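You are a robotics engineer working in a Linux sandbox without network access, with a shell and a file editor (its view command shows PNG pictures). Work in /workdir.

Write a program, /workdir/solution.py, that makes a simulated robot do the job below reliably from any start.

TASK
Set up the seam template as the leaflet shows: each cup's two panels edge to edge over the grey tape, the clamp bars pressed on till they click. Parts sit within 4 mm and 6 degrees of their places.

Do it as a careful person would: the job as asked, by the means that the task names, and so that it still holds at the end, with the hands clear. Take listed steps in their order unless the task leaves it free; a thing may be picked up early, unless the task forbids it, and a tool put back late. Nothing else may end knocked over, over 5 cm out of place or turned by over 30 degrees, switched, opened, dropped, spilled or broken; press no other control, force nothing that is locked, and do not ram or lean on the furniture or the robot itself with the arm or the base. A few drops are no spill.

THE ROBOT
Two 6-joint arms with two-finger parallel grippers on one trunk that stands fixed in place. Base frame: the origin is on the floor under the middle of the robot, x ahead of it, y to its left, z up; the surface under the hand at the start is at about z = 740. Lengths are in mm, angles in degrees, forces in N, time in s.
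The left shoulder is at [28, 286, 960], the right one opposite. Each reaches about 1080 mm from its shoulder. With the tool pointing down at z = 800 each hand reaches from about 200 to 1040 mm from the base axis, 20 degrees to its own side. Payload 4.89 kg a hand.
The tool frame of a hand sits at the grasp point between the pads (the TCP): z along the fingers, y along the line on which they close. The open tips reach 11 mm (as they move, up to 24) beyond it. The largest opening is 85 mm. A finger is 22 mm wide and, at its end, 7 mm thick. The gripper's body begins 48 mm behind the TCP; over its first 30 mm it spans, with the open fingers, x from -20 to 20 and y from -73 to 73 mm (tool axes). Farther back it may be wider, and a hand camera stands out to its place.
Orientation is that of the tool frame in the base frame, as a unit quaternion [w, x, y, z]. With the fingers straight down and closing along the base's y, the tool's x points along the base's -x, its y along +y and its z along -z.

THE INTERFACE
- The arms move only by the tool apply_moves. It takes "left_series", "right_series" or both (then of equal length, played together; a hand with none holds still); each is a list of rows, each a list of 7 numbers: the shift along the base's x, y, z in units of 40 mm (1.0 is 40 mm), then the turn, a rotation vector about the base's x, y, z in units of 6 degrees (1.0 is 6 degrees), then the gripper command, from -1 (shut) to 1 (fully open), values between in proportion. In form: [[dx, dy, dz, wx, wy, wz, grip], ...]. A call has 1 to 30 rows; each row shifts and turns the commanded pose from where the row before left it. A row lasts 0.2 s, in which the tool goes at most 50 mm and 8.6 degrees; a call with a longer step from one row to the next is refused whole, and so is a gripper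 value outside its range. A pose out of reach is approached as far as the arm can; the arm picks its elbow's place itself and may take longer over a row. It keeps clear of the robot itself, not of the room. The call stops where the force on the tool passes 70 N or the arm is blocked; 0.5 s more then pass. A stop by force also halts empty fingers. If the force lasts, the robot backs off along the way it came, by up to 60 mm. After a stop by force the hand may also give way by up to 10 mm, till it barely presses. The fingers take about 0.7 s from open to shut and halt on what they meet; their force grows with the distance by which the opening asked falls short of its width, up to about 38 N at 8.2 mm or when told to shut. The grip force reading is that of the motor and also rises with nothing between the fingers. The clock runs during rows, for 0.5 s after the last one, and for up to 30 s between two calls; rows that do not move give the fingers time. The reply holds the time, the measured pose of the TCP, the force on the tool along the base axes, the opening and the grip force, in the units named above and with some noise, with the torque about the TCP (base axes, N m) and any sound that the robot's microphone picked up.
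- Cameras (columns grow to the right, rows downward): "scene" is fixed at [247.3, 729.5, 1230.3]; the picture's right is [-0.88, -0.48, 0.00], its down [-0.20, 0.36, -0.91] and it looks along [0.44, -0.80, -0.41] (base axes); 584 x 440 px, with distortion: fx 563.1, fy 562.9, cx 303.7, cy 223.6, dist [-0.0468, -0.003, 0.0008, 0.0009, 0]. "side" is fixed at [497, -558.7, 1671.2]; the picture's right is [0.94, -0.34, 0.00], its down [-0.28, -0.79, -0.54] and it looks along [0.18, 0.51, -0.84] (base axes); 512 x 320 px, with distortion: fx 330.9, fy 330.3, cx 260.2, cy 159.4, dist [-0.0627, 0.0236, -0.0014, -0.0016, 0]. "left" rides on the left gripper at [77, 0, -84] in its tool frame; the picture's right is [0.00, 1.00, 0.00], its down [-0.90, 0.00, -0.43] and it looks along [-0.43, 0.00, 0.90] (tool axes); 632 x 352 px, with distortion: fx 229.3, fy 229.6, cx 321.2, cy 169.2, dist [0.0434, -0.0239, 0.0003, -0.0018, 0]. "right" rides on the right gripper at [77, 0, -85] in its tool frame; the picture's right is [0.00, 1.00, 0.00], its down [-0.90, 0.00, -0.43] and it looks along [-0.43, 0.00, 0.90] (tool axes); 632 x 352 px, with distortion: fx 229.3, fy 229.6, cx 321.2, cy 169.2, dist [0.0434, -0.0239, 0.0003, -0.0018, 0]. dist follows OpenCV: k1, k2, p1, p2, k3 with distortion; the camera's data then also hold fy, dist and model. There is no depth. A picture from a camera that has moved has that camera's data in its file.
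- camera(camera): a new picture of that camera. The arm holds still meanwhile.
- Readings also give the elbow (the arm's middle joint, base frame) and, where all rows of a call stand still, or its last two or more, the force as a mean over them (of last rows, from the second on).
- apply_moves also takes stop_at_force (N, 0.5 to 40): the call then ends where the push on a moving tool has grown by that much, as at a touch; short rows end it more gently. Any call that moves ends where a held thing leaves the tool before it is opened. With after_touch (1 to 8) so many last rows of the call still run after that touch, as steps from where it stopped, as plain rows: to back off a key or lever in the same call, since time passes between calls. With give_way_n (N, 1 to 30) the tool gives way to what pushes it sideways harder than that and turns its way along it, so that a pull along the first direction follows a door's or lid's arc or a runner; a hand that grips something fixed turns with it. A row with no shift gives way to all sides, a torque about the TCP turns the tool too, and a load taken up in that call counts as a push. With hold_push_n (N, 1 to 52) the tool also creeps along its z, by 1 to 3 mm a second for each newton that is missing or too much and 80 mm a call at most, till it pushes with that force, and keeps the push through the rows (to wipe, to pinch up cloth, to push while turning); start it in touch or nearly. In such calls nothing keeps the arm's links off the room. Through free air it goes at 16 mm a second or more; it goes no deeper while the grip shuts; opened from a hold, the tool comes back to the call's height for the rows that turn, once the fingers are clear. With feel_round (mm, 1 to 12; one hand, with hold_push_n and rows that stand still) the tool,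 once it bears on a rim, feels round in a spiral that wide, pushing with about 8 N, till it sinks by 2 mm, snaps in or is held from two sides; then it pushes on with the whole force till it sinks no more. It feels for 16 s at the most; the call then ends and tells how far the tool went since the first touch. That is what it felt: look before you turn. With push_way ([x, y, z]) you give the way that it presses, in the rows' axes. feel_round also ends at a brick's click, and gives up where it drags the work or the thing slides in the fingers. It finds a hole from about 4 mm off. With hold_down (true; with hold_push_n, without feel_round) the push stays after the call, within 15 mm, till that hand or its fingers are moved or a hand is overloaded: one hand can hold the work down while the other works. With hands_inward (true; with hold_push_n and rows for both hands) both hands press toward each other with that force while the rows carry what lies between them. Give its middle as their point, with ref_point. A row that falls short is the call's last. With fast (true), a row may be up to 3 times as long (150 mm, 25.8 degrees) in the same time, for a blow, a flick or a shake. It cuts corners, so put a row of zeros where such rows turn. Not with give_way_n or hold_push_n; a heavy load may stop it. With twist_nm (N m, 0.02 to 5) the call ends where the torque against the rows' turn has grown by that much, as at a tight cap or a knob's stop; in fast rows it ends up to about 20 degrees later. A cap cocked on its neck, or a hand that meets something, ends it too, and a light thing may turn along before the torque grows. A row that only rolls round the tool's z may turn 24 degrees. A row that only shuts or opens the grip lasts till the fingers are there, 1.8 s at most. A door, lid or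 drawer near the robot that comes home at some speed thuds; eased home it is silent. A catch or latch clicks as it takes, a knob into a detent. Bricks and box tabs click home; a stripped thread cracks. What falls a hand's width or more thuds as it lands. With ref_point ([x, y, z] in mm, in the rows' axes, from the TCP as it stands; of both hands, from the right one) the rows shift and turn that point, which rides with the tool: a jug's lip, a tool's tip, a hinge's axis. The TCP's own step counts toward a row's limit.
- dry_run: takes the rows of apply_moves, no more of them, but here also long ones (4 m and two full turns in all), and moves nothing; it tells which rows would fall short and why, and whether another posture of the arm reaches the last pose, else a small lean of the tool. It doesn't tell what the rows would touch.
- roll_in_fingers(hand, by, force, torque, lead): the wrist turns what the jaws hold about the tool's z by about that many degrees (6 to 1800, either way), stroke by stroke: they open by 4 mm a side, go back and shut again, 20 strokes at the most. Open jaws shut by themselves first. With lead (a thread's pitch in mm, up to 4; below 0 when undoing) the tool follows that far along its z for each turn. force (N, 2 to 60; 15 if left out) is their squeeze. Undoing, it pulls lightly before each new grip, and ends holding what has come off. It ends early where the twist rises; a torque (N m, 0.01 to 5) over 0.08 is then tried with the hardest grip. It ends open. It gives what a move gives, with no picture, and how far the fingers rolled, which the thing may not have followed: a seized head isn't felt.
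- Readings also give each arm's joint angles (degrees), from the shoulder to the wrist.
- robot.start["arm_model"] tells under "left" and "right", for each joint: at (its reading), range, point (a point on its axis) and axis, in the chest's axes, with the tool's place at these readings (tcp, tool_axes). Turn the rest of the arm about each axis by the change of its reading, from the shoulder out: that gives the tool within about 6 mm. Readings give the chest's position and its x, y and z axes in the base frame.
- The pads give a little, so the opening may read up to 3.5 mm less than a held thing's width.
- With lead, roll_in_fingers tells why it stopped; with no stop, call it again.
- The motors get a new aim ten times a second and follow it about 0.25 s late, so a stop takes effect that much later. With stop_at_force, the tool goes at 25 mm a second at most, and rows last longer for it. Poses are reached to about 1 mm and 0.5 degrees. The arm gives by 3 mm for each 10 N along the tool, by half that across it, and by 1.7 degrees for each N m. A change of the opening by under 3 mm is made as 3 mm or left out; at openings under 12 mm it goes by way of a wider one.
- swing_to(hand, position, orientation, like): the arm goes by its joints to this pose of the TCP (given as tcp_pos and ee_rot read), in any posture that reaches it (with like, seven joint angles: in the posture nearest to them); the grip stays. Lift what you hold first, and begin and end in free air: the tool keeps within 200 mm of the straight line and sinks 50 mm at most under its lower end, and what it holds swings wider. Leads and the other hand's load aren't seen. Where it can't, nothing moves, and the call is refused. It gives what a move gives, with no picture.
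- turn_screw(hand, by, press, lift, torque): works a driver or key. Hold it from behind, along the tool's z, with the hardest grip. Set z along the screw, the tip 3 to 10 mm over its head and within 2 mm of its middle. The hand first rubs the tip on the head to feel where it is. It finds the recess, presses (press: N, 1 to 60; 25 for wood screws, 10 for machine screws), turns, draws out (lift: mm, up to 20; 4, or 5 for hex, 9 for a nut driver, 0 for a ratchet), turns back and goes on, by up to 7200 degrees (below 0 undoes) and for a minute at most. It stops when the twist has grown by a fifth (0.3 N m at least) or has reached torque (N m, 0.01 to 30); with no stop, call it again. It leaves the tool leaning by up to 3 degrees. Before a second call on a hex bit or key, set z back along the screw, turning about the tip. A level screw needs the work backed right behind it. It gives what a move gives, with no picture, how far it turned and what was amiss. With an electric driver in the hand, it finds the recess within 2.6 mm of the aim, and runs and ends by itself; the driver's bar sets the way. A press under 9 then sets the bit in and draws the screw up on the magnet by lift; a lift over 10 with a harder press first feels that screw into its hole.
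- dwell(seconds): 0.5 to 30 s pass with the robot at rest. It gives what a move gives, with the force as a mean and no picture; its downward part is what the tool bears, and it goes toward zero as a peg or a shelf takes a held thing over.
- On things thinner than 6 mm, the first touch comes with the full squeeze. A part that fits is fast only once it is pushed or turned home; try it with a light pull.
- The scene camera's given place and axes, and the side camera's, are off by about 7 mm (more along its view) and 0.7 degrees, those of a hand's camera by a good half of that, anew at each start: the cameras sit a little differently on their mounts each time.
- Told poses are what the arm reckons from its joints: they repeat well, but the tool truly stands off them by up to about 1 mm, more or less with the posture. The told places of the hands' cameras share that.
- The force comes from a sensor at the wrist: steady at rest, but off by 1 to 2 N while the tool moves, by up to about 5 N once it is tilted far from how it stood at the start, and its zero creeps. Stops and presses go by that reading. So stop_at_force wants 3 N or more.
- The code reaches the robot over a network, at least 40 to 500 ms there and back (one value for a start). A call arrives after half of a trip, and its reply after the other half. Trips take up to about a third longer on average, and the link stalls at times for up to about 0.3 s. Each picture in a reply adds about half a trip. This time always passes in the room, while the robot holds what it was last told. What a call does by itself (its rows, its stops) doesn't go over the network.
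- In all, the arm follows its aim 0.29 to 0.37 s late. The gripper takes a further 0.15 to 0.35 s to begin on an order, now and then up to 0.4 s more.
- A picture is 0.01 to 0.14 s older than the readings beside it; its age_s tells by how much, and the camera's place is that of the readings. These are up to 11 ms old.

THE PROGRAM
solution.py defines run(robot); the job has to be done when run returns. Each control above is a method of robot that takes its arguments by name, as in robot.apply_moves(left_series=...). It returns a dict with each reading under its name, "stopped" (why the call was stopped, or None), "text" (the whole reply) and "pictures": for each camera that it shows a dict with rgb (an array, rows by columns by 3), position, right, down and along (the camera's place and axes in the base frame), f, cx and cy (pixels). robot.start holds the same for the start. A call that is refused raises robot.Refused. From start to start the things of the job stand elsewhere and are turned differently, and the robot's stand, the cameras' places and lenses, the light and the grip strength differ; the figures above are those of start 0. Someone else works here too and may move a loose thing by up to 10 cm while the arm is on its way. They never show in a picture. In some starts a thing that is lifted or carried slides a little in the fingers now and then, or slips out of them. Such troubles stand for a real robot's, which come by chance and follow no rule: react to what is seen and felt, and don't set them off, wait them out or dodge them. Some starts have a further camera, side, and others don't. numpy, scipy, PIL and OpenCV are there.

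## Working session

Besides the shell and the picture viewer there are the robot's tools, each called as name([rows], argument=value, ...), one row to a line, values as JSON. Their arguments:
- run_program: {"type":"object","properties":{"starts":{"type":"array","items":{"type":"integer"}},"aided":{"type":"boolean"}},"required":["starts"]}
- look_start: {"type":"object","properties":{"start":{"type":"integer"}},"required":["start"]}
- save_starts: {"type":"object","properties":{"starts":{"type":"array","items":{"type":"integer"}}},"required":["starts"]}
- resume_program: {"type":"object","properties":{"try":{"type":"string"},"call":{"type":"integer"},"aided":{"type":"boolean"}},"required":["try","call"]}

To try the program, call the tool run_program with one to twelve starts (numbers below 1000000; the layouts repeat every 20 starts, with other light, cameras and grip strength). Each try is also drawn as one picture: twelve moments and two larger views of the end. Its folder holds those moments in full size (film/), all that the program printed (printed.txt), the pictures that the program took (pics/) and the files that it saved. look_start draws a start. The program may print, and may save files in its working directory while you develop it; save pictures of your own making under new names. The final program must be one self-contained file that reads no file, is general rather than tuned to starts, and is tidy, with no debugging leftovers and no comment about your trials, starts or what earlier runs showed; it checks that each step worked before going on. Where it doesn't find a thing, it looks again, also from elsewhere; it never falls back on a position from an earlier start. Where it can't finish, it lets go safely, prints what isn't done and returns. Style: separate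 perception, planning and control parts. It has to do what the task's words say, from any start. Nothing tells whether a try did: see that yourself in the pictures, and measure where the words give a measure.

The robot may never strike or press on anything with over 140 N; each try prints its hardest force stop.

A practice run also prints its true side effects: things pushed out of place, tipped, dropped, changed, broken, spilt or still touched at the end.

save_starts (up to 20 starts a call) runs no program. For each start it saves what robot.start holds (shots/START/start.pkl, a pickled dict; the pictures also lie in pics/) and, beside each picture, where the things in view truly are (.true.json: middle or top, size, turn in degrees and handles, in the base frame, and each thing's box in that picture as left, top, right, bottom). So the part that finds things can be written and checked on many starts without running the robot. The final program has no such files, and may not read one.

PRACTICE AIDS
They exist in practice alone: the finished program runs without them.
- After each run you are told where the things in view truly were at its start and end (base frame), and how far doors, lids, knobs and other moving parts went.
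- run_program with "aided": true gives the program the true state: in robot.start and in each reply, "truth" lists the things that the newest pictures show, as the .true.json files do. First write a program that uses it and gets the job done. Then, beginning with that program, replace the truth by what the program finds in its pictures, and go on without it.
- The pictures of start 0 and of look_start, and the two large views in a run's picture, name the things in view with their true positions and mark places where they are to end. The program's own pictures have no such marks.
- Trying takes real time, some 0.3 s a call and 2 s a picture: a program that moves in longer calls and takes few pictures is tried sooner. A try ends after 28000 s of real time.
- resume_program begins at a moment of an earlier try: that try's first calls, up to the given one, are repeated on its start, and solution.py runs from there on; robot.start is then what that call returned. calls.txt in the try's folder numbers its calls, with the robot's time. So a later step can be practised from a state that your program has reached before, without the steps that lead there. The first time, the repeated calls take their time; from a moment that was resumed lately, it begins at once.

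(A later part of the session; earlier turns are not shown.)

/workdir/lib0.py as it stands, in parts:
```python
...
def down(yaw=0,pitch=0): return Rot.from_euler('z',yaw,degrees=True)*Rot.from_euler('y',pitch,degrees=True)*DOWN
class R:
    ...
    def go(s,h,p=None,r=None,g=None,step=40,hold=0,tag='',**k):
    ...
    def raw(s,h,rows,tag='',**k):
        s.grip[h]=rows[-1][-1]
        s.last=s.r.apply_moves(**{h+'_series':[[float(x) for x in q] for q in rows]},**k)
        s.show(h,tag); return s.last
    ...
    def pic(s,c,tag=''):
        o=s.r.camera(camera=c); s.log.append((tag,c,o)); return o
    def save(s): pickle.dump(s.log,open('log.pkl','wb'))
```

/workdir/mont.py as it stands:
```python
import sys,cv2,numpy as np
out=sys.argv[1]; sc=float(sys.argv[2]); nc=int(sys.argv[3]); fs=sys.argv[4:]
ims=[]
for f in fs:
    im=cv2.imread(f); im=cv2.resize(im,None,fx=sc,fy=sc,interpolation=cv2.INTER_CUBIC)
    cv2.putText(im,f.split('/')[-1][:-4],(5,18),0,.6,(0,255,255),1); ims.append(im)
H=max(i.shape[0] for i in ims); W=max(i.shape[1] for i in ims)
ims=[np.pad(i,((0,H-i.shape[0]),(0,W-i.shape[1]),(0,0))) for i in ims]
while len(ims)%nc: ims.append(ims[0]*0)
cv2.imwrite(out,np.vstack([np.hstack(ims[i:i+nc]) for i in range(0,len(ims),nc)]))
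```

```bash
cd /workdir; d=$(ls -d runs/* | tail -1); echo $d; cut -c1-260 $d/printed.txt | head -60
```

```text
runs/004_start0
 left t 2.7 want [715 330 800] at [715.2, 329.8, 799.3] [-0.001, 0.0, 1.0, -0.001] F [-0.5, 0.1, -0.2] T [-0.01, -0.08, 0.0] gap 85.1 0.0 stop None []
null left t 3.8 want None at [715.2, 329.4, 799.7] [0.0, 0.0, 1.0, 0.0] F [-0.6, -0.1, 0.0] T [0.02, -0.08, 0.01] gap 85.1 0.1 stop None []
null left t 5.0 want None at [715.2, 329.4, 799.7] [0.0, 0.0, 1.0, 0.0] F [-0.7, -0.1, -0.1] T [0.01, -0.1, 0.01] gap 85.1 0.1 stop None []
null left t 6.1 want None at [715.2, 329.4, 799.7] [0.0, 0.0, 1.0, 0.0] F [-0.5, 0.1, 0.1] T [-0.01, -0.07, 0.01] gap 85.1 0.0 stop None []
 left t 9.4 want [640 375 800] at [639.0, 375.5, 799.7] [-0.003, 0.708, -0.706, -0.001] F [0.1, 0.1, -0.3] T [-0.03, 0.02, 0.0] gap 85.1 0.1 stop None []
 left t 10.6 want [640 355 800] at [640.4, 354.4, 799.8] [0.002, 0.708, -0.706, 0.001] F [-0.1, 0.2, 0.0] T [-0.04, -0.01, -0.01] gap 85.1 0.0 stop None []
w85 left t 12.8 want [640 355 778] at [640.2, 355.1, 778.3] [-0.002, -0.704, 0.71, -0.001] F [0.2, 0.2, 0.0] T [-0.03, 0.02, 0.02] gap 85.1 0.0 stop None []
touch left t 18.1 want [640 355 755] at [640.6, 355.1, 758.7] [-0.001, 0.707, -0.707, -0.001] F [-0.6, 0.5, 0.7] T [-0.09, -0.07, 0.0] gap 85.1 0.1 stop stopped in row 23 (left hand): the force on the tool changed by as much as was asked; the commanded pose no
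t: 18.1
left_tcp_pos: [640.6, 355.1, 758.7]
left_ee_rot: [-0.001, 0.707, -0.707, -0.001]
left_ft_force: [-0.6, 0.5, 0.7]
left_torque: [-0.09, -0.07, 0.0]
left_finger_gap: 85.1
left_gripper_force: 0.1
left_joint angles: [-6.8, 33.4, 0.0, 109.8, 143.2, 90.1, 83.1]
left_elbow: [293.1, 441.1, 1315.1]
right_tcp_pos: [504.7, -328.2, 1002.5]
right_ee_rot: [0.0, -0.001, 1.0, 0.0]
right_ft_force: [-0.5, -0.1, -0.2]
right_torque: [0.02, -0.08, 0.0]
right_finger_gap: 85.1
right_gripper_force: 0.0
right_joint angles: [-5.5, -4.4, 0.0, 115.2, 110.8, 90.0, -5.6]
right_elbow: [28.1, -409.9, 1384.0]
left joints allow a turn about the tool's z of: [250.0, -90.0]
chest position: [-0.0, -0.1, 960.2]
chest axes: [[1.0, 0.0, 0.0], [0.0, 1.0, 0.0], [0.0, 0.0, 1.0]]
stopped in row 23 (left hand): the force on the tool changed by as much as was asked; the commanded pose now lies on the row's line, as far along as the tool got
still left t 19.6 want None at [640.6, 355.1, 758.7] [-0.001, 0.707, -0.707, -0.001] F [-0.5, 0.0, 0.0] T [-0.02, -0.07, 0.0] gap 85.1 0.0 stop None []
w70 left t 21.8 want [640 355 778] at [639.2, 355.1, 778.4] [-0.001, 0.707, -0.707, -0.001] F [-0.4, 0.0, -0.4] T [-0.02, -0.05, 0.02] gap 70.4 0.1 stop None []
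touch left t 26.0 want [640 355 755] at [639.5, 355.4, 764.2] [-0.001, 0.707, -0.707, -0.001] F [-0.2, 0.0, 0.8] T [-0.02, -0.02, 0.02] gap 70.4 0.0 stop stopped in row 17 (left hand): the force on the tool changed by as much as was asked; the commanded pose n
still left t 27.6 want None at [639.5, 355.4, 764.2] [-0.001, 0.707, -0.707, -0.001] F [-0.4, 0.1, 0.3] T [-0.01, -0.04, 0.03] gap 70.4 0.1 stop None []
w55 left t 29.7 want [640 355 778] at [639.7, 354.1, 777.5] [-0.001, -0.707, 0.707, -0.004] F [-0.2, 0.2, -0.7] T [-0.04, -0.02, 0.01] gap 55.3 0.0 stop None []
touch left t 33.1 want [640 355 755] at [639.8, 353.8, 767.9] [0.0, 0.707, -0.707, -0.001] F [-0.4, 0.3, 0.6] T [-0.04, -0.07, 0.0] gap 55.3 0.4 stop stopped in row 13 (left hand): the force on the tool changed by as much as was asked; the commanded pose now l
still left t 34.6 want None at [639.8, 353.8, 767.9] [0.0, 0.707, -0.707, -0.001] F [-0.3, 0.4, 0.4] T [-0.05, -0.04, 0.0] gap 55.3 0.1 stop None []
w41 left t 36.8 want [640 355 778] at [639.8, 355.6, 777.9] [0.0, 0.707, -0.707, -0.001] F [-0.2, 0.0, -0.7] T [-0.02, -0.03, -0.01] gap 41.2 0.0 stop None []
touch left t 39.5 want [640 355 755] at [640.2, 355.7, 770.3] [0.0, 0.707, -0.707, -0.001] F [-0.3, 0.1, 0.1] T [-0.04, -0.06, 0.0] gap 41.2 0.1 stop stopped in row 10 (left hand): the force on the tool changed by as much as was asked; the commanded pose now l
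still left t 41.1 want None at [640.2, 355.7, 770.3] [0.0, 0.707, -0.707, -0.001] F [-0.2, 0.2, -0.1] T [-0.03, -0.03, 0.01] gap 41.2 0.1 stop None []
w25 left t 43.2 want [640 355 778] at [639.2, 355.1, 778.0] [0.0, 0.707, -0.707, -0.001] F [0.1, 0.1, -0.6] T [-0.03, 0.02, 0.0] gap 25.2 0.1 stop None []
touch left t 45.7 want [640 355 755] at [639.5, 355.1, 771.9] [0.0, 0.707, -0.707, -0.001] F [-0.3, -0.2, 0.5] T [0.03, -0.04, 0.02] gap 25.2 0.1 stop stopped in row 9 (left hand): the force on the tool changed by as much as was asked; the commanded pose now l
still left t 47.3 want None at [639.5, 355.1, 771.9] [0.0, 0.707, -0.707, -0.001] F [-0.2, -0.1, -0.1] T [0.02, -0.03, 0.01] gap 25.2 0.0 stop None []
w12 left t 49.4 want [640 355 778] at [640.5, 355.5, 778.1] [-0.001, -0.707, 0.707, -0.004] F [-0.3, 0.1, -0.1] T [-0.03, -0.05, 0.01] gap 12.4 0.0 stop None []
touch left t 51.8 want [640 355 755] at [640.2, 355.2, 772.3] [-0.001, -0.707, 0.707, -0.004] F [-0.3, 0.1, 0.2] T [-0.03, -0.03, 0.0] gap 12.4 0.2 stop stopped in row 8 (left hand): the force on the tool changed by as much as was asked; the commanded pose now
still left t 53.3 want None at [640.2, 355.2, 772.3] [-0.001, -0.707, 0.707, -0.004] F [-0.2, 0.1, 0.0] T [-0.02, -0.01, -0.01] gap 12.4 0.1 stop None []
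w0 left t 55.5 want [640 355 778] at [640.1, 355.1, 778.1] [0.001, -0.707, 0.707, 0.001] F [0.0, 0.2, -0.8] T [-0.05, 0.0, 0.0] gap 0.0 27.1 stop None []
touch left t 58.0 want [640 355 755] at [640.7, 354.9, 772.0] [0.001, -0.707, 0.707, 0.001] F [-0.2, 0.2, 0.6] T [-0.05, -0.04, 0.02] gap 0.0 27.8 stop stopped in row 9 (left hand): the force on the tool changed by as much as was asked; the commanded pose now 
still left t 59.5 want None at [640.7, 354.9, 772.0] [0.001, -0.707, 0.707, 0.001] F [-0.2, 0.2, 0.0] T [-0.04, -0.02, 0.02] gap 0.0 27.1 stop None []
 left t 60.8 want [640 355 820] at [638.9, 355.5, 820.0] [0.001, -0.707, 0.707, 0.001] F [-0.4, 0.1, -0.3] T [-0.03, -0.05, 0.0] gap 0.0 27.4 stop None []
 left t 64.2 want [785  85 820] at [785.9, 84.9, 819.8] [-0.003, 0.001, 1.0, 0.003] F [-0.1, 0.4, -0.1] T [-0.08, -0.03, 0.01] gap 0.0 27.3 stop None []
 left t 65.7 want [785  85 785] at [784.9, 85.2, 785.1] [-0.001, -0.003, 1.0, -0.001] F [-0.2, 0.0, -0.2] T [-0.01, -0.04, 0.03] gap 0.0 26.8 stop None []
touchT left t 68.4 want [785  85 765] at [784.9, 85.2, 780.0] [0.002, -0.001, 1.0, 0.0] F [0.1, 0.3, 0.7] T [-0.07, -0.02, 0.01] gap 0.0 27.9 stop stopped in row 9 (left hand): the force on the tool changed by as much as was asked; the commanded pose now lies 
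still left t 69.9 want None at [784.9, 85.2, 780.0] [0.002, -0.001, 1.0, 0.0] F [0.0, 0.3, 0.2] T [-0.05, -0.01, 0.01] gap 0.0 27.7 stop None []
 left t 71.2 want [785  85 820] at [784.7, 85.1, 820.0] [0.002, -0.001, 1.0, 0.0] F [-0.4, 0.3, -0.1] T [-0.04, -0.05, 0.0] gap 0.0 27.2 stop None []
 left t 73.6 want [773 225 810] at [773.7, 225.2, 810.1] [-0.003, 0.0, 1.0, -0.002] F [0.0, 0.1, -0.1] T [-0.01, -0.01, 0.02] gap 72.4 0.1 stop None []
 left t 76.1 want [773 225 773] at [772.8, 224.8, 772.7] [0.001, 0.0, 1.0, 0.0] F [-0.1, 0.0, 0.0] T [-0.02, 0.0, 0.01] gap 72.4 0.1 stop None []
grip left t 79.2 want None at [772.8, 224.8, 772.8] [0.002, 0.0, 1.0, 0.0] F [-0.1, -0.1, 0.2] T [0.0, 0.01, 0.02] gap 54.4 10.9 stop None []
grip left t 81.1 want None at [772.8, 224.8, 772.8] [0.002, 0.0, 1.0, 0.0] F [-0.2, 0.0, 0.0] T [-0.03, -0.02, 0.01] gap 54.4 10.5 stop None []
 left t 83.0 want [773 225 800] at [772.7, 225.0, 799.7] [0.001, 0.0, 1.0, 0.0] F [-0.4, 0.0, -0.2] T [-0.01, -0.06, -0.01] gap 54.4 10.8 stop None []
{'name': 'wide cup panel', 'centre': [795.0, 225.0, 785.0], 'size': [55.0, 116.0, 5.0], 'yaw': -90.0, 'tilt': 0, 'foot_top_z': [783.0, 788.0]}
```

```bash
cd /workdir; cat lib0.py > solution.py; cat >> solution.py <<'EOF'

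def G(w): return w/42.5-1
def tr(r,h,tag,near):
    T=r.pic(h,tag)['truth']; r.pic('scene',tag)
    for t in T:
        if np.hypot(t['centre'][0]-near[0],t['centre'][1]-near[1])<70 and 'templ' not in t['name']: print('   TRUE',tag,t['name'],t['centre'],t['yaw'],t['tilt'],t['foot_top_z'],{k:v for k,v in t.items() if k not in('name','centre','size','yaw','tilt','foot_top_z')})
def run(robot):
    r=R(robot)
    h='left'
    r.go(h,[785,112,820],down(0),hold=2)
    for i in range(6): r.raw(h,[[.3/40,0,0,0,0,0,1]],'x+.3')
    for i in range(6): r.raw(h,[[0,-.3/40,0,0,0,0,1]],'y-.3')
    for i in range(4): r.raw(h,[[0,.5/40,0,0,0,0,1]],'y+.5')
    r.go(h,[650,350,900],down(0),hold=2)
    h='right'
    r.go(h,[805,-315,810],down(0),g=G(56),hold=3); tr(r,h,'slim',(800,-315))
    r.go(h,[805,-315,777],down(0),step=10,hold=2)
    r.raw(h,[[0]*6+[G(36)]],'grip'); tr(r,h,'slim',(800,-315))
    r.go(h,[805,-315,810],down(0),step=10,hold=2)
    r.go(h,[795,85-20.5-11,810],down(0),step=30,hold=2); tr(r,h,'slim',(785,85))
    r.go(h,[795,85-20.5-11,783],down(0),step=10,hold=2)
    r.go(h,[795,85-20.5-11,770],down(0),step=1,stop_at_force=3); tr(r,h,'slim',(785,85))
    r.raw(h,[[0]*6+[G(45)]],'open'); tr(r,h,'slim',(785,85))
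    r.go(h,[795,85-20.5-11,800],down(0),step=10,hold=2)
    r.go(h,[650,-300,900],down(0),hold=2)
    h='left'
    r.go(h,[773,225,810],down(0),g=G(72),hold=3)
    r.go(h,[773,225,775],down(0),step=10,hold=2)
    r.raw(h,[[0]*6+[G(50)]],'grip')
    r.go(h,[773,225,805],down(0),step=10,hold=2)
    r.go(h,[763,112.5,805],down(0),step=20,hold=2); tr(r,h,'wide',(785,85))
    r.go(h,[763,112.5,781],down(0),step=10,hold=2)
    r.go(h,[763,112.5,770],down(0),step=1,stop_at_force=3)
    r.raw(h,[[0]*6+[G(59)]],'open'); tr(r,h,'wide',(785,85))
    r.go(h,[763,112.5,800],down(0),step=10,hold=2)
    # push slim with closed fingers
    r.go(h,[793,85-41-11-14,800],down(0),g=G(0),hold=3); tr(r,h,'push',(785,85))
    r.go(h,[793,85-41-11-14,781.5],down(0),step=10,hold=2); tr(r,h,'push',(785,85))
    r.go(h,[793,85-41-11-7,781.5],down(0),step=2,hold=2); tr(r,h,'push',(785,85))
    r.go(h,[793,85-41-9,781.5],down(0),step=2,hold=2); tr(r,h,'push',(785,85))
    r.go(h,[793,85-41-7,781.5],down(0),step=2,hold=2); tr(r,h,'push',(785,85))
    r.go(h,[793,85-41-12,781.5],down(0),step=2)
    r.go(h,[793,85-41-12,820],down(0),step=20); tr(r,h,'push',(785,85))
    r.go(h,[662,60,820],down(-90),g=G(28),hold=3); tr(r,h,'bar',(662,60))
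    r.go(h,[662,60,779],down(-90),step=10,hold=2); tr(r,h,'bar',(662,60))
    r.raw(h,[[0]*6+[G(0)]],'grip'); tr(r,h,'bar',(662,60))
    r.go(h,[662,60,820],down(-90),step=10)
    r.go(h,[785,107,820],down(0),step=20,hold=2); tr(r,h,'bar',(785,107))
    r.go(h,[785,107,805],down(0),step=5,hold=2); tr(r,h,'bar',(785,107))
    r.save()
EOF
```

```text
(no output)
```

run_program(starts=[0], aided=true)

```text
start 0: the program ran to its end; ended at 112 s after 86 calls; force stops 0; side effects: seams bar0 is still touched; picture: runs/005_start0/film.png
truly, at the start (base frame, mm): wide cup panel middle [795.0, 225.0, 758.0], turned -90.0 degrees; slim cup panel middle [795.0, -415.0, 758.0], turned -90.0 degrees; wide cup panel middle [795.0, 325.0, 758.0], turned -90.0 degrees; slim cup panel middle [640.0, -365.0, 758.0], turned -90.0 degrees; wide cup panel middle [640.0, 275.0, 758.0], turned -90.0 degrees; slim cup panel middle [795.0, -315.0, 758.0], turned -90.0 degrees; clamp bar middle [662.0, 60.0, 757.0], turned 0.0 degrees; clamp bar middle [662.0, -150.0, 757.0], turned 0.0 degrees; clamp bar middle [620.0, 60.0, 757.0], turned 0.0 degrees; clamp bar middle [610.0, -286.0, 757.0], turned -108.0 degrees; clamp bar middle [541.0, 102.0, 749.0], turned 176.0 degrees; clamp bar middle [578.0, -150.0, 757.0], turned 0.0 degrees; seam template board middle [720.0, -45.0, 748.0], turned -90.0 degrees; seam template middle [785.0, -45.0, 759.0], turned -90.0 degrees
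truly, at the end (base frame, mm): wide cup panel middle [785.0, 113.0, 758.0], turned -89.0 degrees; slim cup panel middle [795.0, -415.0, 758.0], turned -90.0 degrees; wide cup panel middle [795.0, 325.0, 758.0], turned -90.0 degrees; slim cup panel middle [640.0, -365.0, 758.0], turned -90.0 degrees; wide cup panel middle [640.0, 275.0, 758.0], turned -90.0 degrees; slim cup panel middle [785.0, 62.0, 758.0], turned -85.0 degrees; clamp bar middle [784.0, 107.0, 783.0], turned 90.0 degrees; clamp bar middle [662.0, -150.0, 757.0], turned 0.0 degrees; clamp bar middle [620.0, 60.0, 757.0], turned 0.0 degrees; clamp bar middle [610.0, -286.0, 757.0], turned -108.0 degrees; clamp bar middle [541.0, 102.0, 749.0], turned 176.0 degrees; clamp bar middle [578.0, -150.0, 757.0], turned 0.0 degrees; seam template middle [785.0, -45.0, 759.0], turned -90.0 degrees; seam template board middle [720.0, -45.0, 748.0], turned -90.0 degrees; seam template leaflet middle [1021.0, -3.0, 873.0], turned -88.0 degrees
 want [793.   37.  781.5] at [792.6, 37.1, 781.2] [0.001, 0.0, 1.0, -0.003] F [-0.3, 0.0, -0.3] T [-0.02, -0.04, 0.0] gap 0.0 30.6 stop None []
   TRUE push wide cup panel [785.0, 113.0, 758.0] -89.0 0 [756.0, 761.0] {}
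   TRUE push slim cup panel [785.0, 62.0, 758.0] -85.0 0 [756.0, 761.0] {}
 left t 90.2 want [793.   32.  781.5] at [793.4, 32.4, 781.8] [-0.001, 0.0, 1.0, 0.0] F [-0.2, 0.2, -0.4] T [-0.04, -0.02, -0.01] gap 0.0 29.6 stop None []
 left t 91.5 want [793  32 820] at [792.9, 31.6, 819.9] [0.0, 0.0, 1.0, 0.0] F [-0.5, -0.1, -0.4] T [0.0, -0.08, -0.02] gap 0.0 30.4 stop None []
   TRUE push wide cup panel [785.0, 113.0, 758.0] -89.0 0 [756.0, 761.0] {}
   TRUE push slim cup panel [785.0, 62.0, 758.0] -85.0 0 [756.0, 761.0] {}
 left t 96.2 want [662  60 820] at [662.4, 60.1, 820.1] [0.003, 0.708, 0.706, 0.001] F [0.3, 0.1, -0.1] T [-0.01, 0.04, 0.01] gap 28.1 0.0 stop None []
   TRUE bar clamp bar [662.0, 60.0, 757.0] 0.0 0 [748.0, 767.0] {}
   TRUE bar clamp bar [620.0, 60.0, 757.0] 0.0 0 [748.0, 767.0] {}
 left t 99.4 want [662  60 779] at [661.6, 60.3, 778.8] [-0.002, 0.708, 0.706, 0.002] F [-0.5, 0.0, 0.1] T [0.0, -0.08, 0.01] gap 28.1 0.0 stop None []
   TRUE bar clamp bar [662.0, 60.0, 757.0] 0.0 0 [748.0, 767.0] {}
   TRUE bar clamp bar [620.0, 60.0, 757.0] 0.0 0 [748.0, 767.0] {}
grip left t 101.9 want None at [661.8, 60.3, 779.0] [-0.002, 0.705, 0.71, -0.002] F [-0.1, -0.3, 0.3] T [-0.02, 0.0, 0.0] gap 12.1 37.9 stop None []
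   TRUE bar clamp bar [662.0, 60.0, 757.0] 0.0 0 [748.0, 767.0] {}
   TRUE bar clamp bar [620.0, 60.0, 757.0] 0.0 0 [748.0, 767.0] {}
 left t 104.7 want [662  60 820] at [661.3, 60.2, 820.2] [-0.001, 0.708, 0.706, 0.002] F [-0.1, 0.3, -0.2] T [-0.06, -0.01, 0.0] gap 12.1 38.0 stop None []
 left t 108.5 want [785 107 820] at [785.6, 106.5, 820.3] [0.0, 0.001, 1.0, 0.001] F [-0.6, -0.2, -0.6] T [0.01, -0.09, -0.01] gap 12.1 37.4 stop None []
   TRUE bar wide cup panel [785.0, 113.0, 758.0] -89.0 0 [756.0, 761.0] {}
   TRUE bar slim cup panel [785.0, 62.0, 758.0] -85.0 0 [756.0, 761.0] {}
   TRUE bar clamp bar [786.0, 107.0, 799.0] 90.0 0 [789.0, 808.0] {}
 left t 111.4 want [785 107 805] at [784.3, 107.2, 804.9] [0.0, 0.002, 1.0, 0.001] F [0.1, 0.3, -0.2] T [-0.06, 0.02, 0.02] gap 12.1 38.5 stop None []
   TRUE bar wide cup panel [785.0, 113.0, 758.0] -89.0 0 [756.0, 761.0] {}
   TRUE bar slim cup panel [785.0, 62.0, 758.0] -85.0 0 [756.0, 761.0] {}
   TRUE bar clamp bar [784.0, 107.0, 783.0] 90.0 0 [774.0, 793.0] {}
```

```bash
cd /workdir; d=$(ls -d runs/* | tail -1); echo $d; cut -c1-175 $d/printed.txt | head -62; tail -3 $d/calls.txt; ls $d/pics/*png | xargs -n1 basename | tr '\n' ' '
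```

```text
runs/005_start0
 left t 3.1 want [785 112 820] at [785.2, 111.9, 820.1] [0.0, 0.0, 1.0, 0.0] F [-0.5, 0.0, -0.2] T [-0.02, -0.07, 0.0] gap 85.1 0.0 stop None []
x+.3 left t 4.2 want None at [785.2, 111.9, 820.2] [0.0, 0.0, 1.0, 0.0] F [-0.5, 0.1, -0.4] T [-0.04, -0.06, 0.01] gap 85.1 0.1 stop None []
x+.3 left t 5.3 want None at [785.2, 111.9, 820.2] [0.0, 0.0, 1.0, 0.0] F [-0.6, 0.0, -0.3] T [-0.02, -0.08, 0.0] gap 85.1 0.1 stop None []
x+.3 left t 6.5 want None at [786.0, 111.5, 820.2] [0.0, 0.0, 1.0, 0.0] F [-0.7, 0.0, -0.2] T [-0.02, -0.11, 0.0] gap 85.1 0.1 stop None []
x+.3 left t 7.6 want None at [786.0, 111.5, 820.3] [0.0, 0.0, 1.0, 0.0] F [-0.8, 0.0, -0.3] T [-0.03, -0.13, 0.0] gap 85.1 0.2 stop None []
x+.3 left t 8.8 want None at [786.0, 111.5, 820.3] [0.0, 0.0, 1.0, 0.0] F [-0.7, 0.0, -0.3] T [-0.02, -0.11, 0.01] gap 85.1 0.0 stop None []
x+.3 left t 9.9 want None at [786.9, 112.1, 820.1] [0.0, 0.0, 1.0, 0.0] F [-0.7, 0.0, -0.5] T [-0.02, -0.1, 0.01] gap 85.1 0.0 stop None []
y-.3 left t 11.1 want None at [787.2, 111.3, 820.2] [0.0, 0.0, 1.0, 0.0] F [-0.6, 0.1, -0.3] T [-0.04, -0.09, 0.02] gap 85.1 0.1 stop None []
y-.3 left t 12.2 want None at [787.3, 111.2, 820.2] [0.0, 0.0, 1.0, 0.0] F [-0.5, 0.3, -0.3] T [-0.06, -0.08, 0.02] gap 85.1 0.1 stop None []
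y-.3 left t 13.4 want None at [787.3, 111.2, 820.1] [0.0, 0.0, 1.0, 0.0] F [-0.7, 0.1, -0.1] T [-0.03, -0.1, 0.02] gap 85.1 0.1 stop None []
y-.3 left t 14.5 want None at [786.5, 110.7, 820.3] [0.0, 0.0, 1.0, 0.0] F [-0.4, 0.1, -0.2] T [-0.04, -0.06, 0.0] gap 85.1 0.1 stop None []
y-.3 left t 15.6 want None at [786.8, 109.9, 820.0] [0.0, 0.0, 1.0, 0.0] F [-0.2, 0.3, -0.3] T [-0.06, -0.03, -0.02] gap 85.1 0.1 stop None []
y-.3 left t 16.8 want None at [786.9, 110.1, 820.2] [0.0, 0.0, 1.0, 0.0] F [-0.6, 0.2, -0.3] T [-0.04, -0.07, -0.01] gap 85.1 0.1 stop None []
y+.5 left t 17.9 want None at [786.9, 110.1, 820.2] [0.0, 0.0, 1.0, 0.0] F [-0.4, 0.3, -0.3] T [-0.06, -0.06, -0.02] gap 85.1 0.1 stop None []
y+.5 left t 19.1 want None at [786.9, 110.1, 820.2] [0.0, 0.0, 1.0, 0.0] F [-0.5, 0.2, -0.3] T [-0.05, -0.06, -0.01] gap 85.1 0.0 stop None []
y+.5 left t 20.2 want None at [787.0, 111.6, 820.3] [0.0, 0.0, 1.0, 0.0] F [-0.4, 0.1, -0.2] T [-0.04, -0.06, -0.01] gap 85.1 0.0 stop None []
y+.5 left t 21.4 want None at [787.0, 111.4, 820.5] [0.0, 0.0, 1.0, 0.0] F [-0.4, 0.1, -0.3] T [-0.04, -0.06, -0.01] gap 85.1 0.1 stop None []
 left t 24.3 want [650 350 900] at [650.0, 350.2, 899.8] [0.0, 0.0, 1.0, 0.0] F [0.5, -0.2, -0.2] T [0.03, 0.05, 0.01] gap 85.1 0.0 stop None []
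 right t 27.6 want [ 805 -315  810] at [805.2, -314.6, 809.7] [0.0, -0.001, 1.0, 0.0] F [-0.5, -0.9, 0.7] T [0.12, -0.08, 0.0] gap 56.3 0.1 stop None []
   TRUE slim slim cup panel [795.0, -315.0, 758.0] -90.0 0 [756.0, 761.0] {}
 right t 30.6 want [ 805 -315  777] at [804.3, -315.3, 777.0] [-0.001, -0.001, 1.0, 0.0] F [-0.4, -0.8, 0.4] T [0.12, -0.07, 0.02] gap 56.3 0.1 stop None []
grip right t 33.0 want None at [804.3, -315.3, 777.1] [-0.001, -0.001, 1.0, 0.0] F [-0.3, -0.8, 0.5] T [0.12, -0.05, 0.01] gap 40.9 18.3 stop None []
   TRUE slim slim cup panel [795.0, -315.0, 759.0] -89.0 1 [757.0, 762.0] {}
 right t 36.0 want [ 805 -315  810] at [805.0, -314.6, 809.7] [0.0, 0.004, 1.0, 0.0] F [-0.3, -1.1, 0.4] T [0.16, -0.05, -0.01] gap 40.9 18.4 stop None []
 right t 39.9 want [795.   53.5 810. ] at [794.7, 53.2, 809.9] [0.003, -0.001, 1.0, 0.001] F [-0.8, -0.9, 0.1] T [0.13, -0.13, 0.0] gap 40.9 18.5 stop None []
   TRUE slim slim cup panel [785.0, 53.0, 792.0] -89.0 1 [789.0, 796.0] {}
 right t 42.6 want [795.   53.5 783. ] at [795.0, 53.1, 782.1] [0.0, -0.001, 1.0, -0.002] F [-0.5, -0.2, 0.5] T [0.04, -0.09, 0.02] gap 40.9 18.7 stop None []
 right t 45.1 want [795.   53.5 770. ] at [794.8, 53.1, 778.4] [0.0, -0.001, 1.0, -0.002] F [-0.4, -0.7, 0.9] T [0.12, -0.09, 0.0] gap 40.9 18.1 stop stopped in row 8 (right h
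   TRUE slim slim cup panel [785.0, 53.0, 761.0] -89.0 1 [758.0, 764.0] {}
open right t 47.5 want None at [794.8, 53.1, 778.4] [0.0, 0.0, 1.0, -0.002] F [-0.9, -0.7, 0.4] T [0.1, -0.13, 0.0] gap 44.8 0.0 stop None []
   TRUE slim slim cup panel [786.0, 53.0, 758.0] -89.0 0 [756.0, 761.0] {}
 right t 50.2 want [795.   53.5 800. ] at [795.9, 53.8, 799.9] [-0.002, 0.0, 1.0, 0.003] F [-0.7, -0.5, 0.5] T [0.06, -0.12, -0.01] gap 44.8 0.0 stop None []
 right t 53.6 want [ 650 -300  900] at [649.8, -300.5, 900.0] [-0.001, 0.0, 1.0, -0.001] F [-0.1, -0.5, 0.5] T [0.07, -0.01, 0.0] gap 44.8 0.0 stop None []
 left t 56.1 want [773 225 810] at [772.5, 224.9, 810.0] [0.0, 0.0, 1.0, 0.0] F [-0.3, 0.3, -0.1] T [-0.06, -0.04, 0.01] gap 72.4 0.0 stop None []
 left t 58.2 want [773 225 775] at [773.0, 224.8, 775.3] [0.0, 0.0, 1.0, 0.0] F [-0.5, 0.0, -0.1] T [-0.02, -0.07, 0.02] gap 72.4 0.1 stop None []
grip left t 60.5 want None at [773.0, 224.8, 775.4] [0.0, 0.0, 1.0, 0.0] F [-0.2, 0.0, 0.1] T [-0.04, -0.04, 0.02] gap 54.4 14.3 stop None []
 left t 62.4 want [773 225 805] at [773.2, 225.0, 805.2] [0.0, 0.0, 1.0, 0.0] F [-0.3, 0.2, -0.3] T [-0.02, -0.05, 0.0] gap 54.4 14.8 stop None []
 left t 65.0 want [763.  112.5 805. ] at [763.0, 112.4, 804.7] [0.0, 0.0, 1.0, -0.001] F [-0.1, 0.3, -0.4] T [-0.05, -0.02, 0.01] gap 54.4 14.3 stop None []
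   TRUE wide wide cup panel [785.0, 113.0, 788.0] -90.0 1 [785.0, 791.0] {}
   TRUE wide slim cup panel [786.0, 53.0, 758.0] -89.0 0 [756.0, 761.0] {}
 left t 67.7 want [763.  112.5 781. ] at [763.3, 112.4, 781.1] [0.0, 0.0, 1.0, 0.0] F [-0.2, 0.2, 0.1] T [-0.03, -0.04, 0.03] gap 54.4 14.0 stop None []
 left t 70.0 want [763.  112.5 770. ] at [763.3, 112.3, 776.2] [0.0, 0.0, 1.0, 0.0] F [-0.1, 0.0, 0.7] T [0.0, -0.03, 0.01] gap 54.4 15.0 stop stopped in row 8 (left hand): th
open left t 72.0 want None at [763.3, 112.3, 776.2] [0.0, 0.0, 1.0, 0.0] F [0.0, 0.3, 0.3] T [-0.05, -0.01, 0.02] gap 58.9 0.1 stop None []
   TRUE wide wide cup panel [785.0, 113.0, 758.0] -90.0 0 [756.0, 761.0] {}
   TRUE wide slim cup panel [786.0, 53.0, 758.0] -89.0 0 [756.0, 761.0] {}
 left t 74.8 want [763.  112.5 800. ] at [762.7, 112.8, 800.0] [0.0, 0.0, 1.0, 0.0] F [-0.5, 0.1, -0.4] T [0.0, -0.06, 0.0] gap 58.9 0.1 stop None []
 left t 76.9 want [793  19 800] at [793.1, 18.3, 800.2] [-0.001, 0.0, 1.0, 0.0] F [-0.2, 0.1, -0.4] T [-0.02, -0.01, 0.01] gap 0.0 30.3 stop None []
   TRUE push wide cup panel [785.0, 113.0, 758.0] -90.0 0 [756.0, 761.0] {}
   TRUE push slim cup panel [786.0, 53.0, 758.0] -89.0 0 [756.0, 761.0] {}
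 left t 79.4 want [793.   19.  781.5] at [792.9, 19.3, 781.2] [-0.001, 0.0, 1.0, 0.0] F [-0.1, 0.2, -0.1] T [-0.04, -0.02, 0.01] gap 0.0 30.8 stop None []
   TRUE push wide cup panel [785.0, 113.0, 758.0] -90.0 0 [756.0, 761.0] {}
   TRUE push slim cup panel [786.0, 53.0, 758.0] -89.0 0 [756.0, 761.0] {}
 left t 82.4 want [793.   26.  781.5] at [792.9, 26.2, 781.5] [0.003, 0.0, 1.0, 0.003] F [-0.2, 0.1, 0.0] T [-0.01, -0.04, 0.0] gap 0.0 30.7 stop None []
   TRUE push wide cup panel [785.0, 113.0, 758.0] -90.0 0 [756.0, 761.0] {}
   TRUE push slim cup panel [786.0, 53.0, 758.0] -89.0 0 [756.0, 761.0] {}
 left t 85.5 want [793.   35.  781.5] at [792.9, 35.2, 781.6] [-0.001, 0.0, 1.0, 0.0] F [-0.2, 0.1, -0.1] T [-0.02, -0.04, 0.0] gap 0.0 30.3 stop None []
   TRUE push wide cup panel [785.0, 113.0, 758.0] -90.0 0 [756.0, 761.0] {}
   TRUE push slim cup panel [785.0, 60.0, 758.0] -85.0 0 [756.0, 761.0] {}
 left t 87.8 want [793.   37.  781.5] at [792.6, 37.1, 781.2] [0.001, 0.0, 1.0, -0.003] F [-0.3, 0.0, -0.3] T [-0.02, -0.04, 0.0] gap 0.0 30.6 stop None []
   TRUE push wide cup panel [785.0, 113.0, 758.0] -89.0 0 [756.0, 761.0] {}
   TRUE push slim cup panel [785.0, 62.0, 758.0] -85.0 0 [756.0, 761.0] {}
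 left t 90.2 want [793.   32.  781.5] at [793.4, 32.4, 781.8] [-0.001, 0.0, 1.0, 0.0] F [-0.2, 0.2, -0.4] T [-0.04, -0.02, -0.01] gap 0.0 29.6 stop None []
84 111.4 s apply_moves
85 111.7 s camera
86 112.0 s camera
000_left.png 000_right.png 000_scene.png 000_side.png 024_right.png 025_scene.png 028_right.png 029_scene.png 033_right.png 034_scene.png 037_right.png 038_scene.png 040_right.png 041_scene.png 051_left.png 052_scene.png 057_left.png 058_scene.png 061_left.png 062_scene.png 064_left.png 065_scene.png 067_left.png 068_scene.png 070_left.png 071_scene.png 073_left.png 074_scene.png 077_left.png 078_scene.png 080_left.png 081_scene.png 083_left.png 084_scene.png 086_left.png 087_scene.png 091_left.png 092_scene.png 094_left.png 095_scene.png 
```

```bash
cd /workdir; d=runs/005_start0/pics; python3 mont.py tmp/a.png 1.4 2 $d/033_right.png $d/037_right.png $d/051_left.png $d/077_left.png $d/086_left.png $d/094_left.png; python3 -c "
import cv2,numpy as np
ims=[cv2.resize(cv2.imread('$d/%s_scene.png'%n)[170:320,130:330],None,fx=4,fy=4,interpolation=cv2.INTER_CUBIC) for n in ('038','058','074','095')]
cv2.imwrite('tmp/b.png',np.vstack([np.hstack(ims[:2]),np.hstack(ims[2:])]))"
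```

```text
(no output)
```

View /workdir/tmp/a.png

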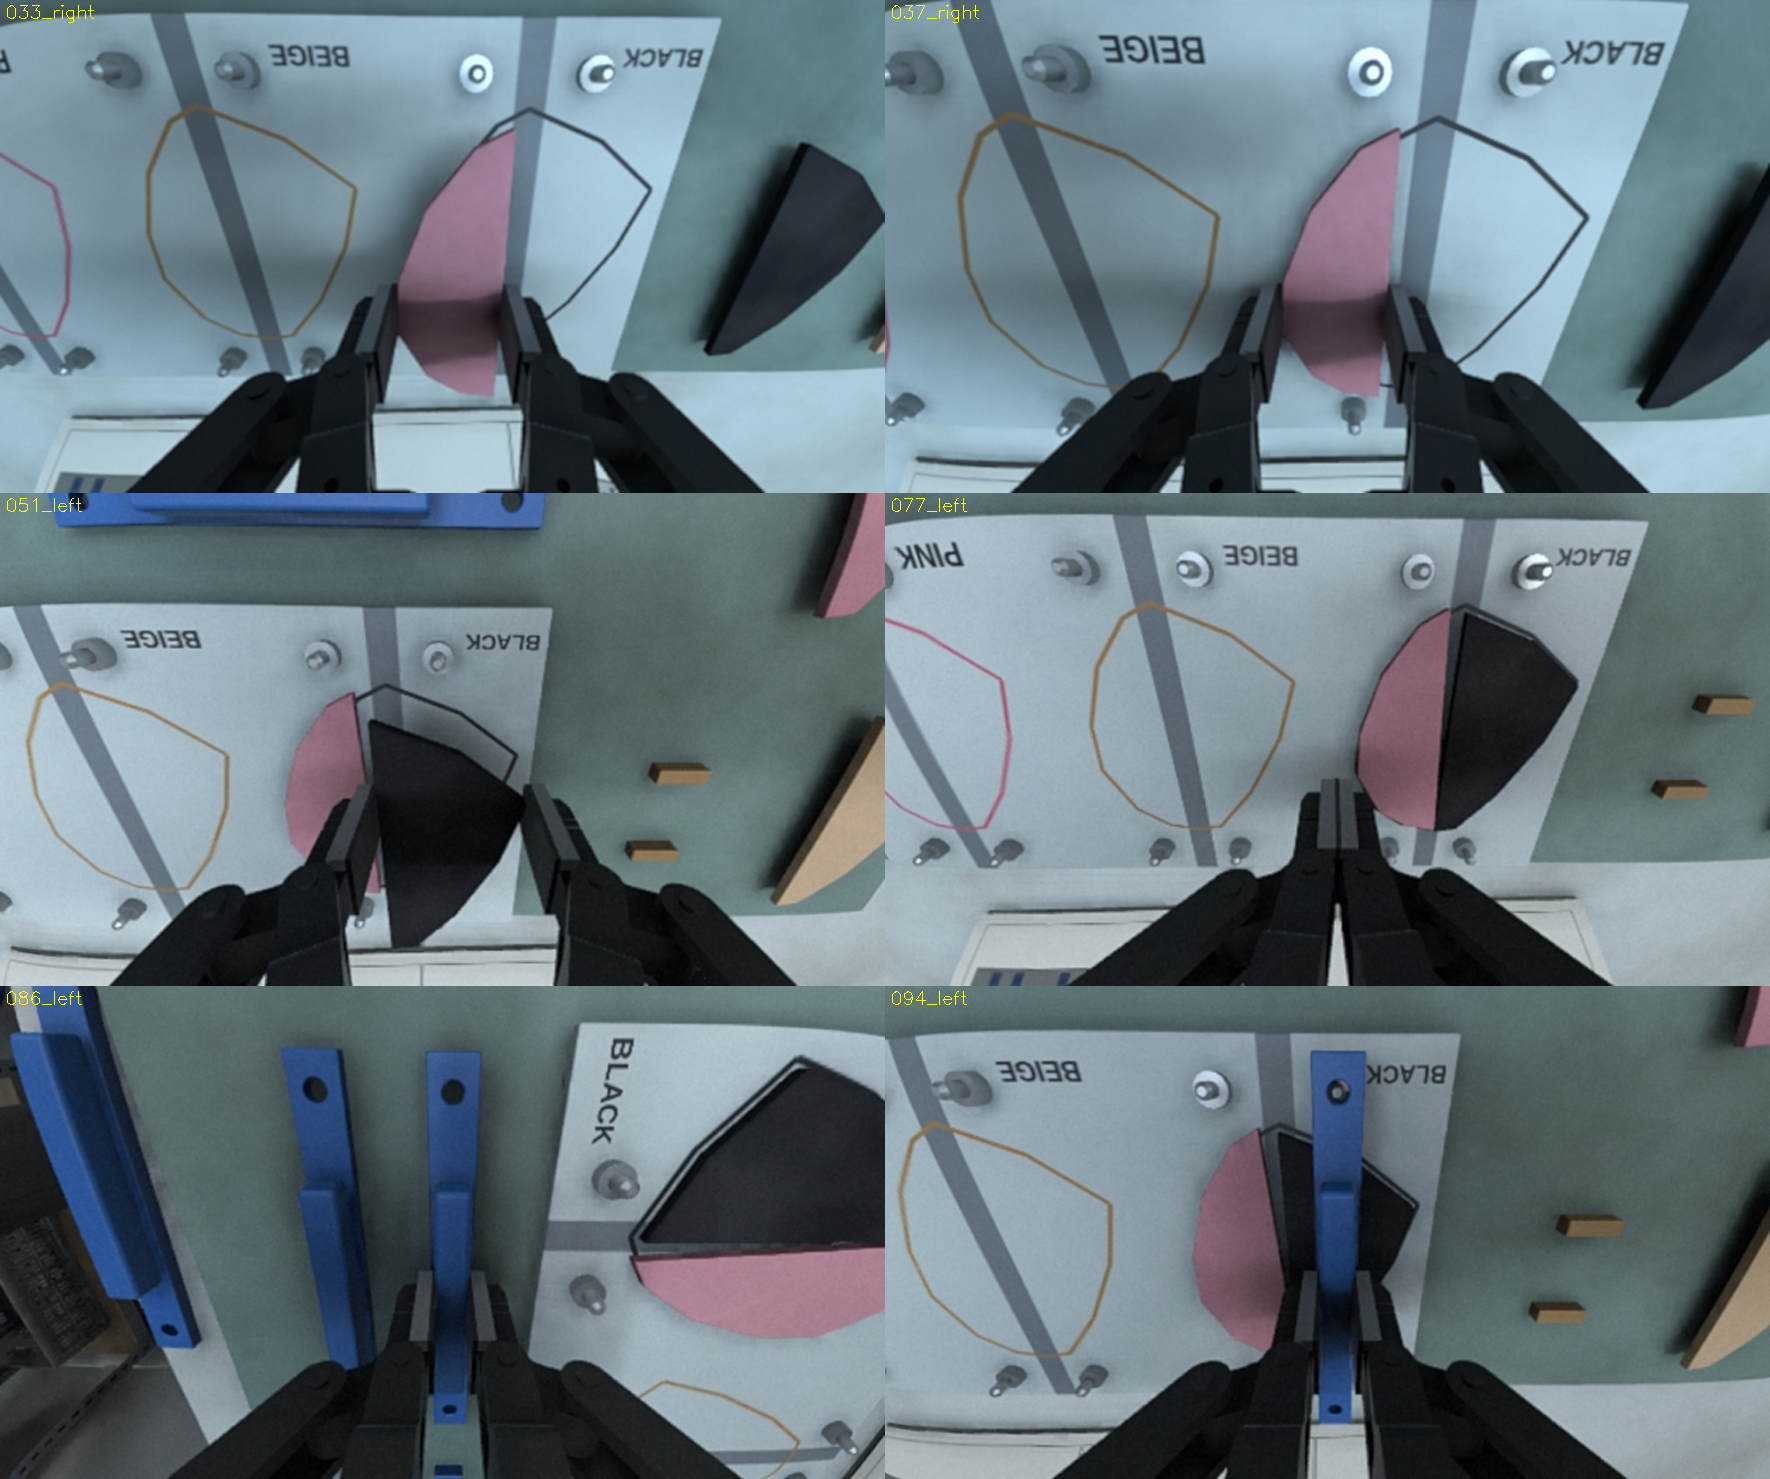

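View /workdir/tmp/b.png

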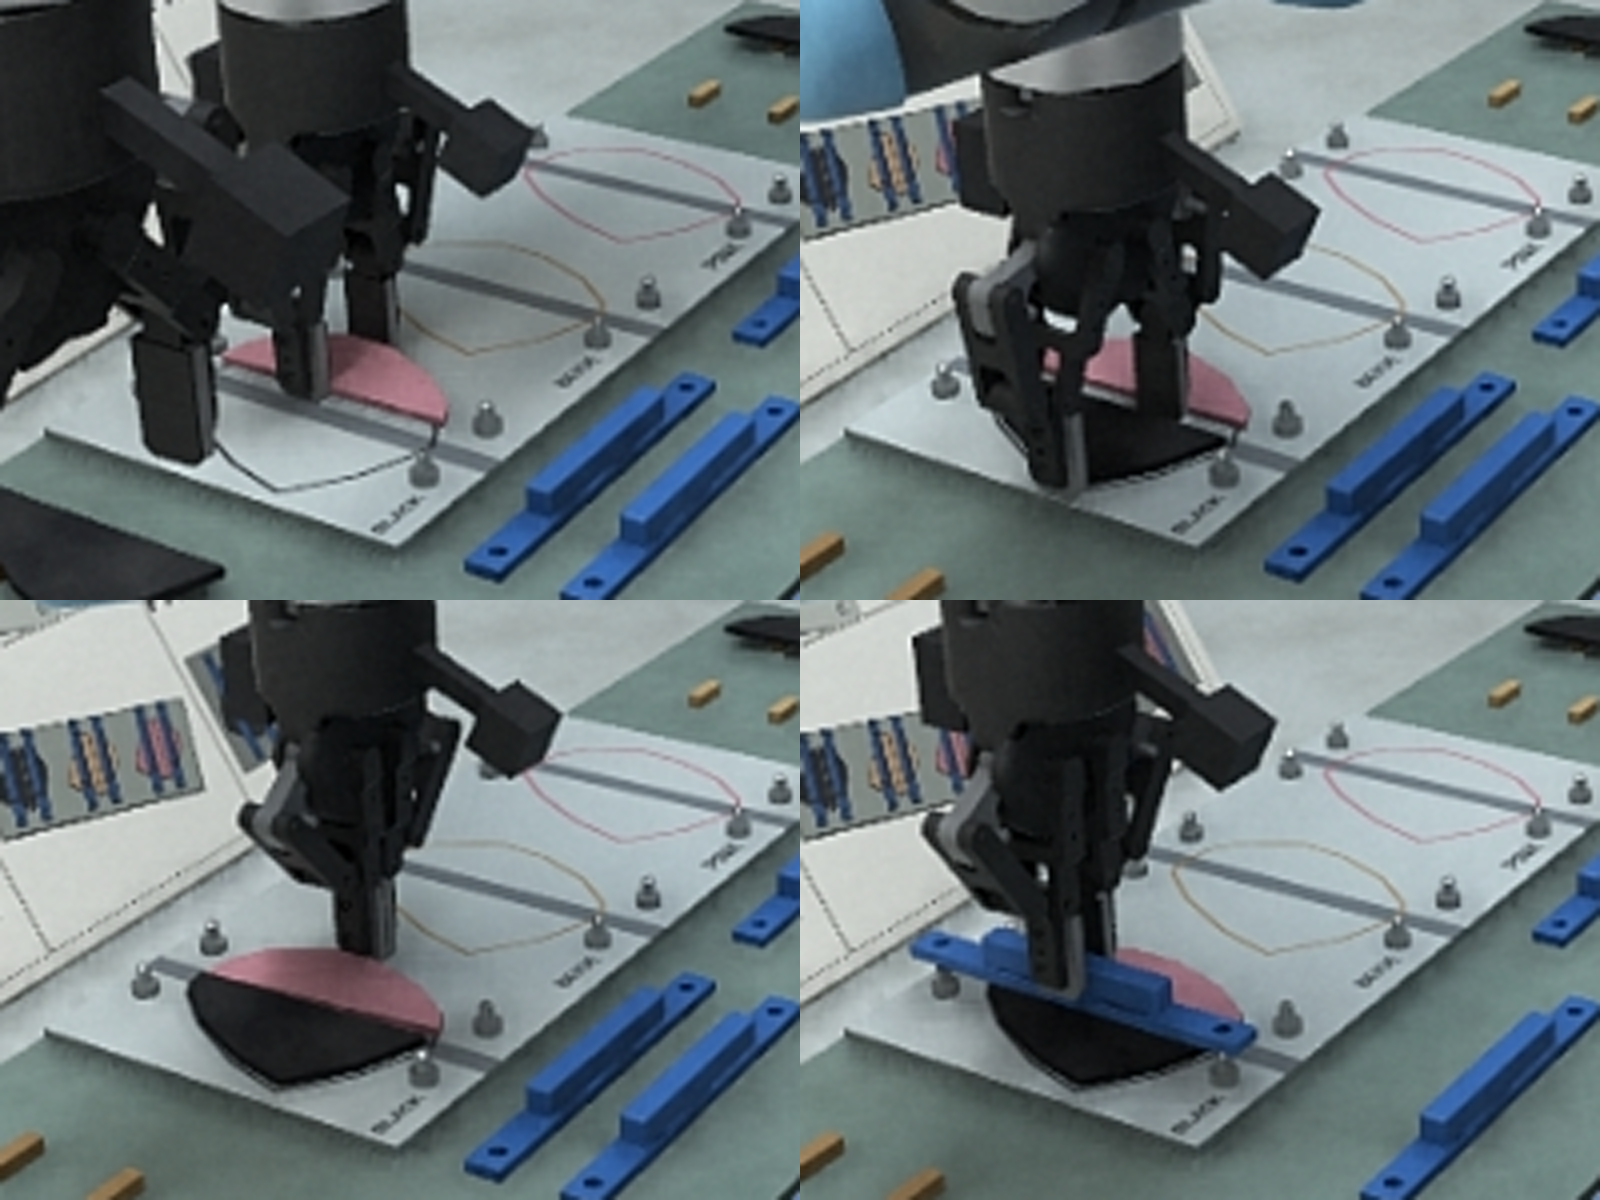

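```bash
cd /workdir; cat lib0.py > solution.py; cat >> solution.py <<'EOF'

def G(w): return w/42.5-1
def tr(r,h,tag,near):
    T=r.pic(h,tag)['truth']
    for t in T:
        if np.hypot(t['centre'][0]-near[0],t['centre'][1]-near[1])<70 and 'templ' not in t['name']: print('   TRUE',tag,t['name'],t['centre'],t['yaw'],t['tilt'],t['foot_top_z'])
def run(robot):
    r=R(robot)
    h='left'
    r.raw(h,[[0]*6+[-1]])
    r.raw(h,[[.5/40,0,-2/40,0,0,0,-1]])
    for i in range(19):
        o=r.raw(h,[[0,0,-1/40,0,0,0,-1]],f'z{i}')
        x=[l for l in o['text'].split('\n') if not l.startswith(('left','right','chest','t:'))]
        if x: print('   ##',x,[k for k in o if not k.startswith(('left','right','chest'))])
        if i%3==0: tr(r,h,'bar',(785,107))
        if o['left_ft_force'][2]>40: break
    tr(r,h,'bar',(785,107))
    for i in range(9):
        o=r.raw(h,[[0,0,1.5/40,0,0,0,-1]],f'up{i}')
        x=[l for l in o['text'].split('\n') if not l.startswith(('left','right','chest','t:'))]
        if x: print('   ##',x)
    tr(r,h,'bar',(785,107))
    r.save()
EOF
```

```text
(no output)
```

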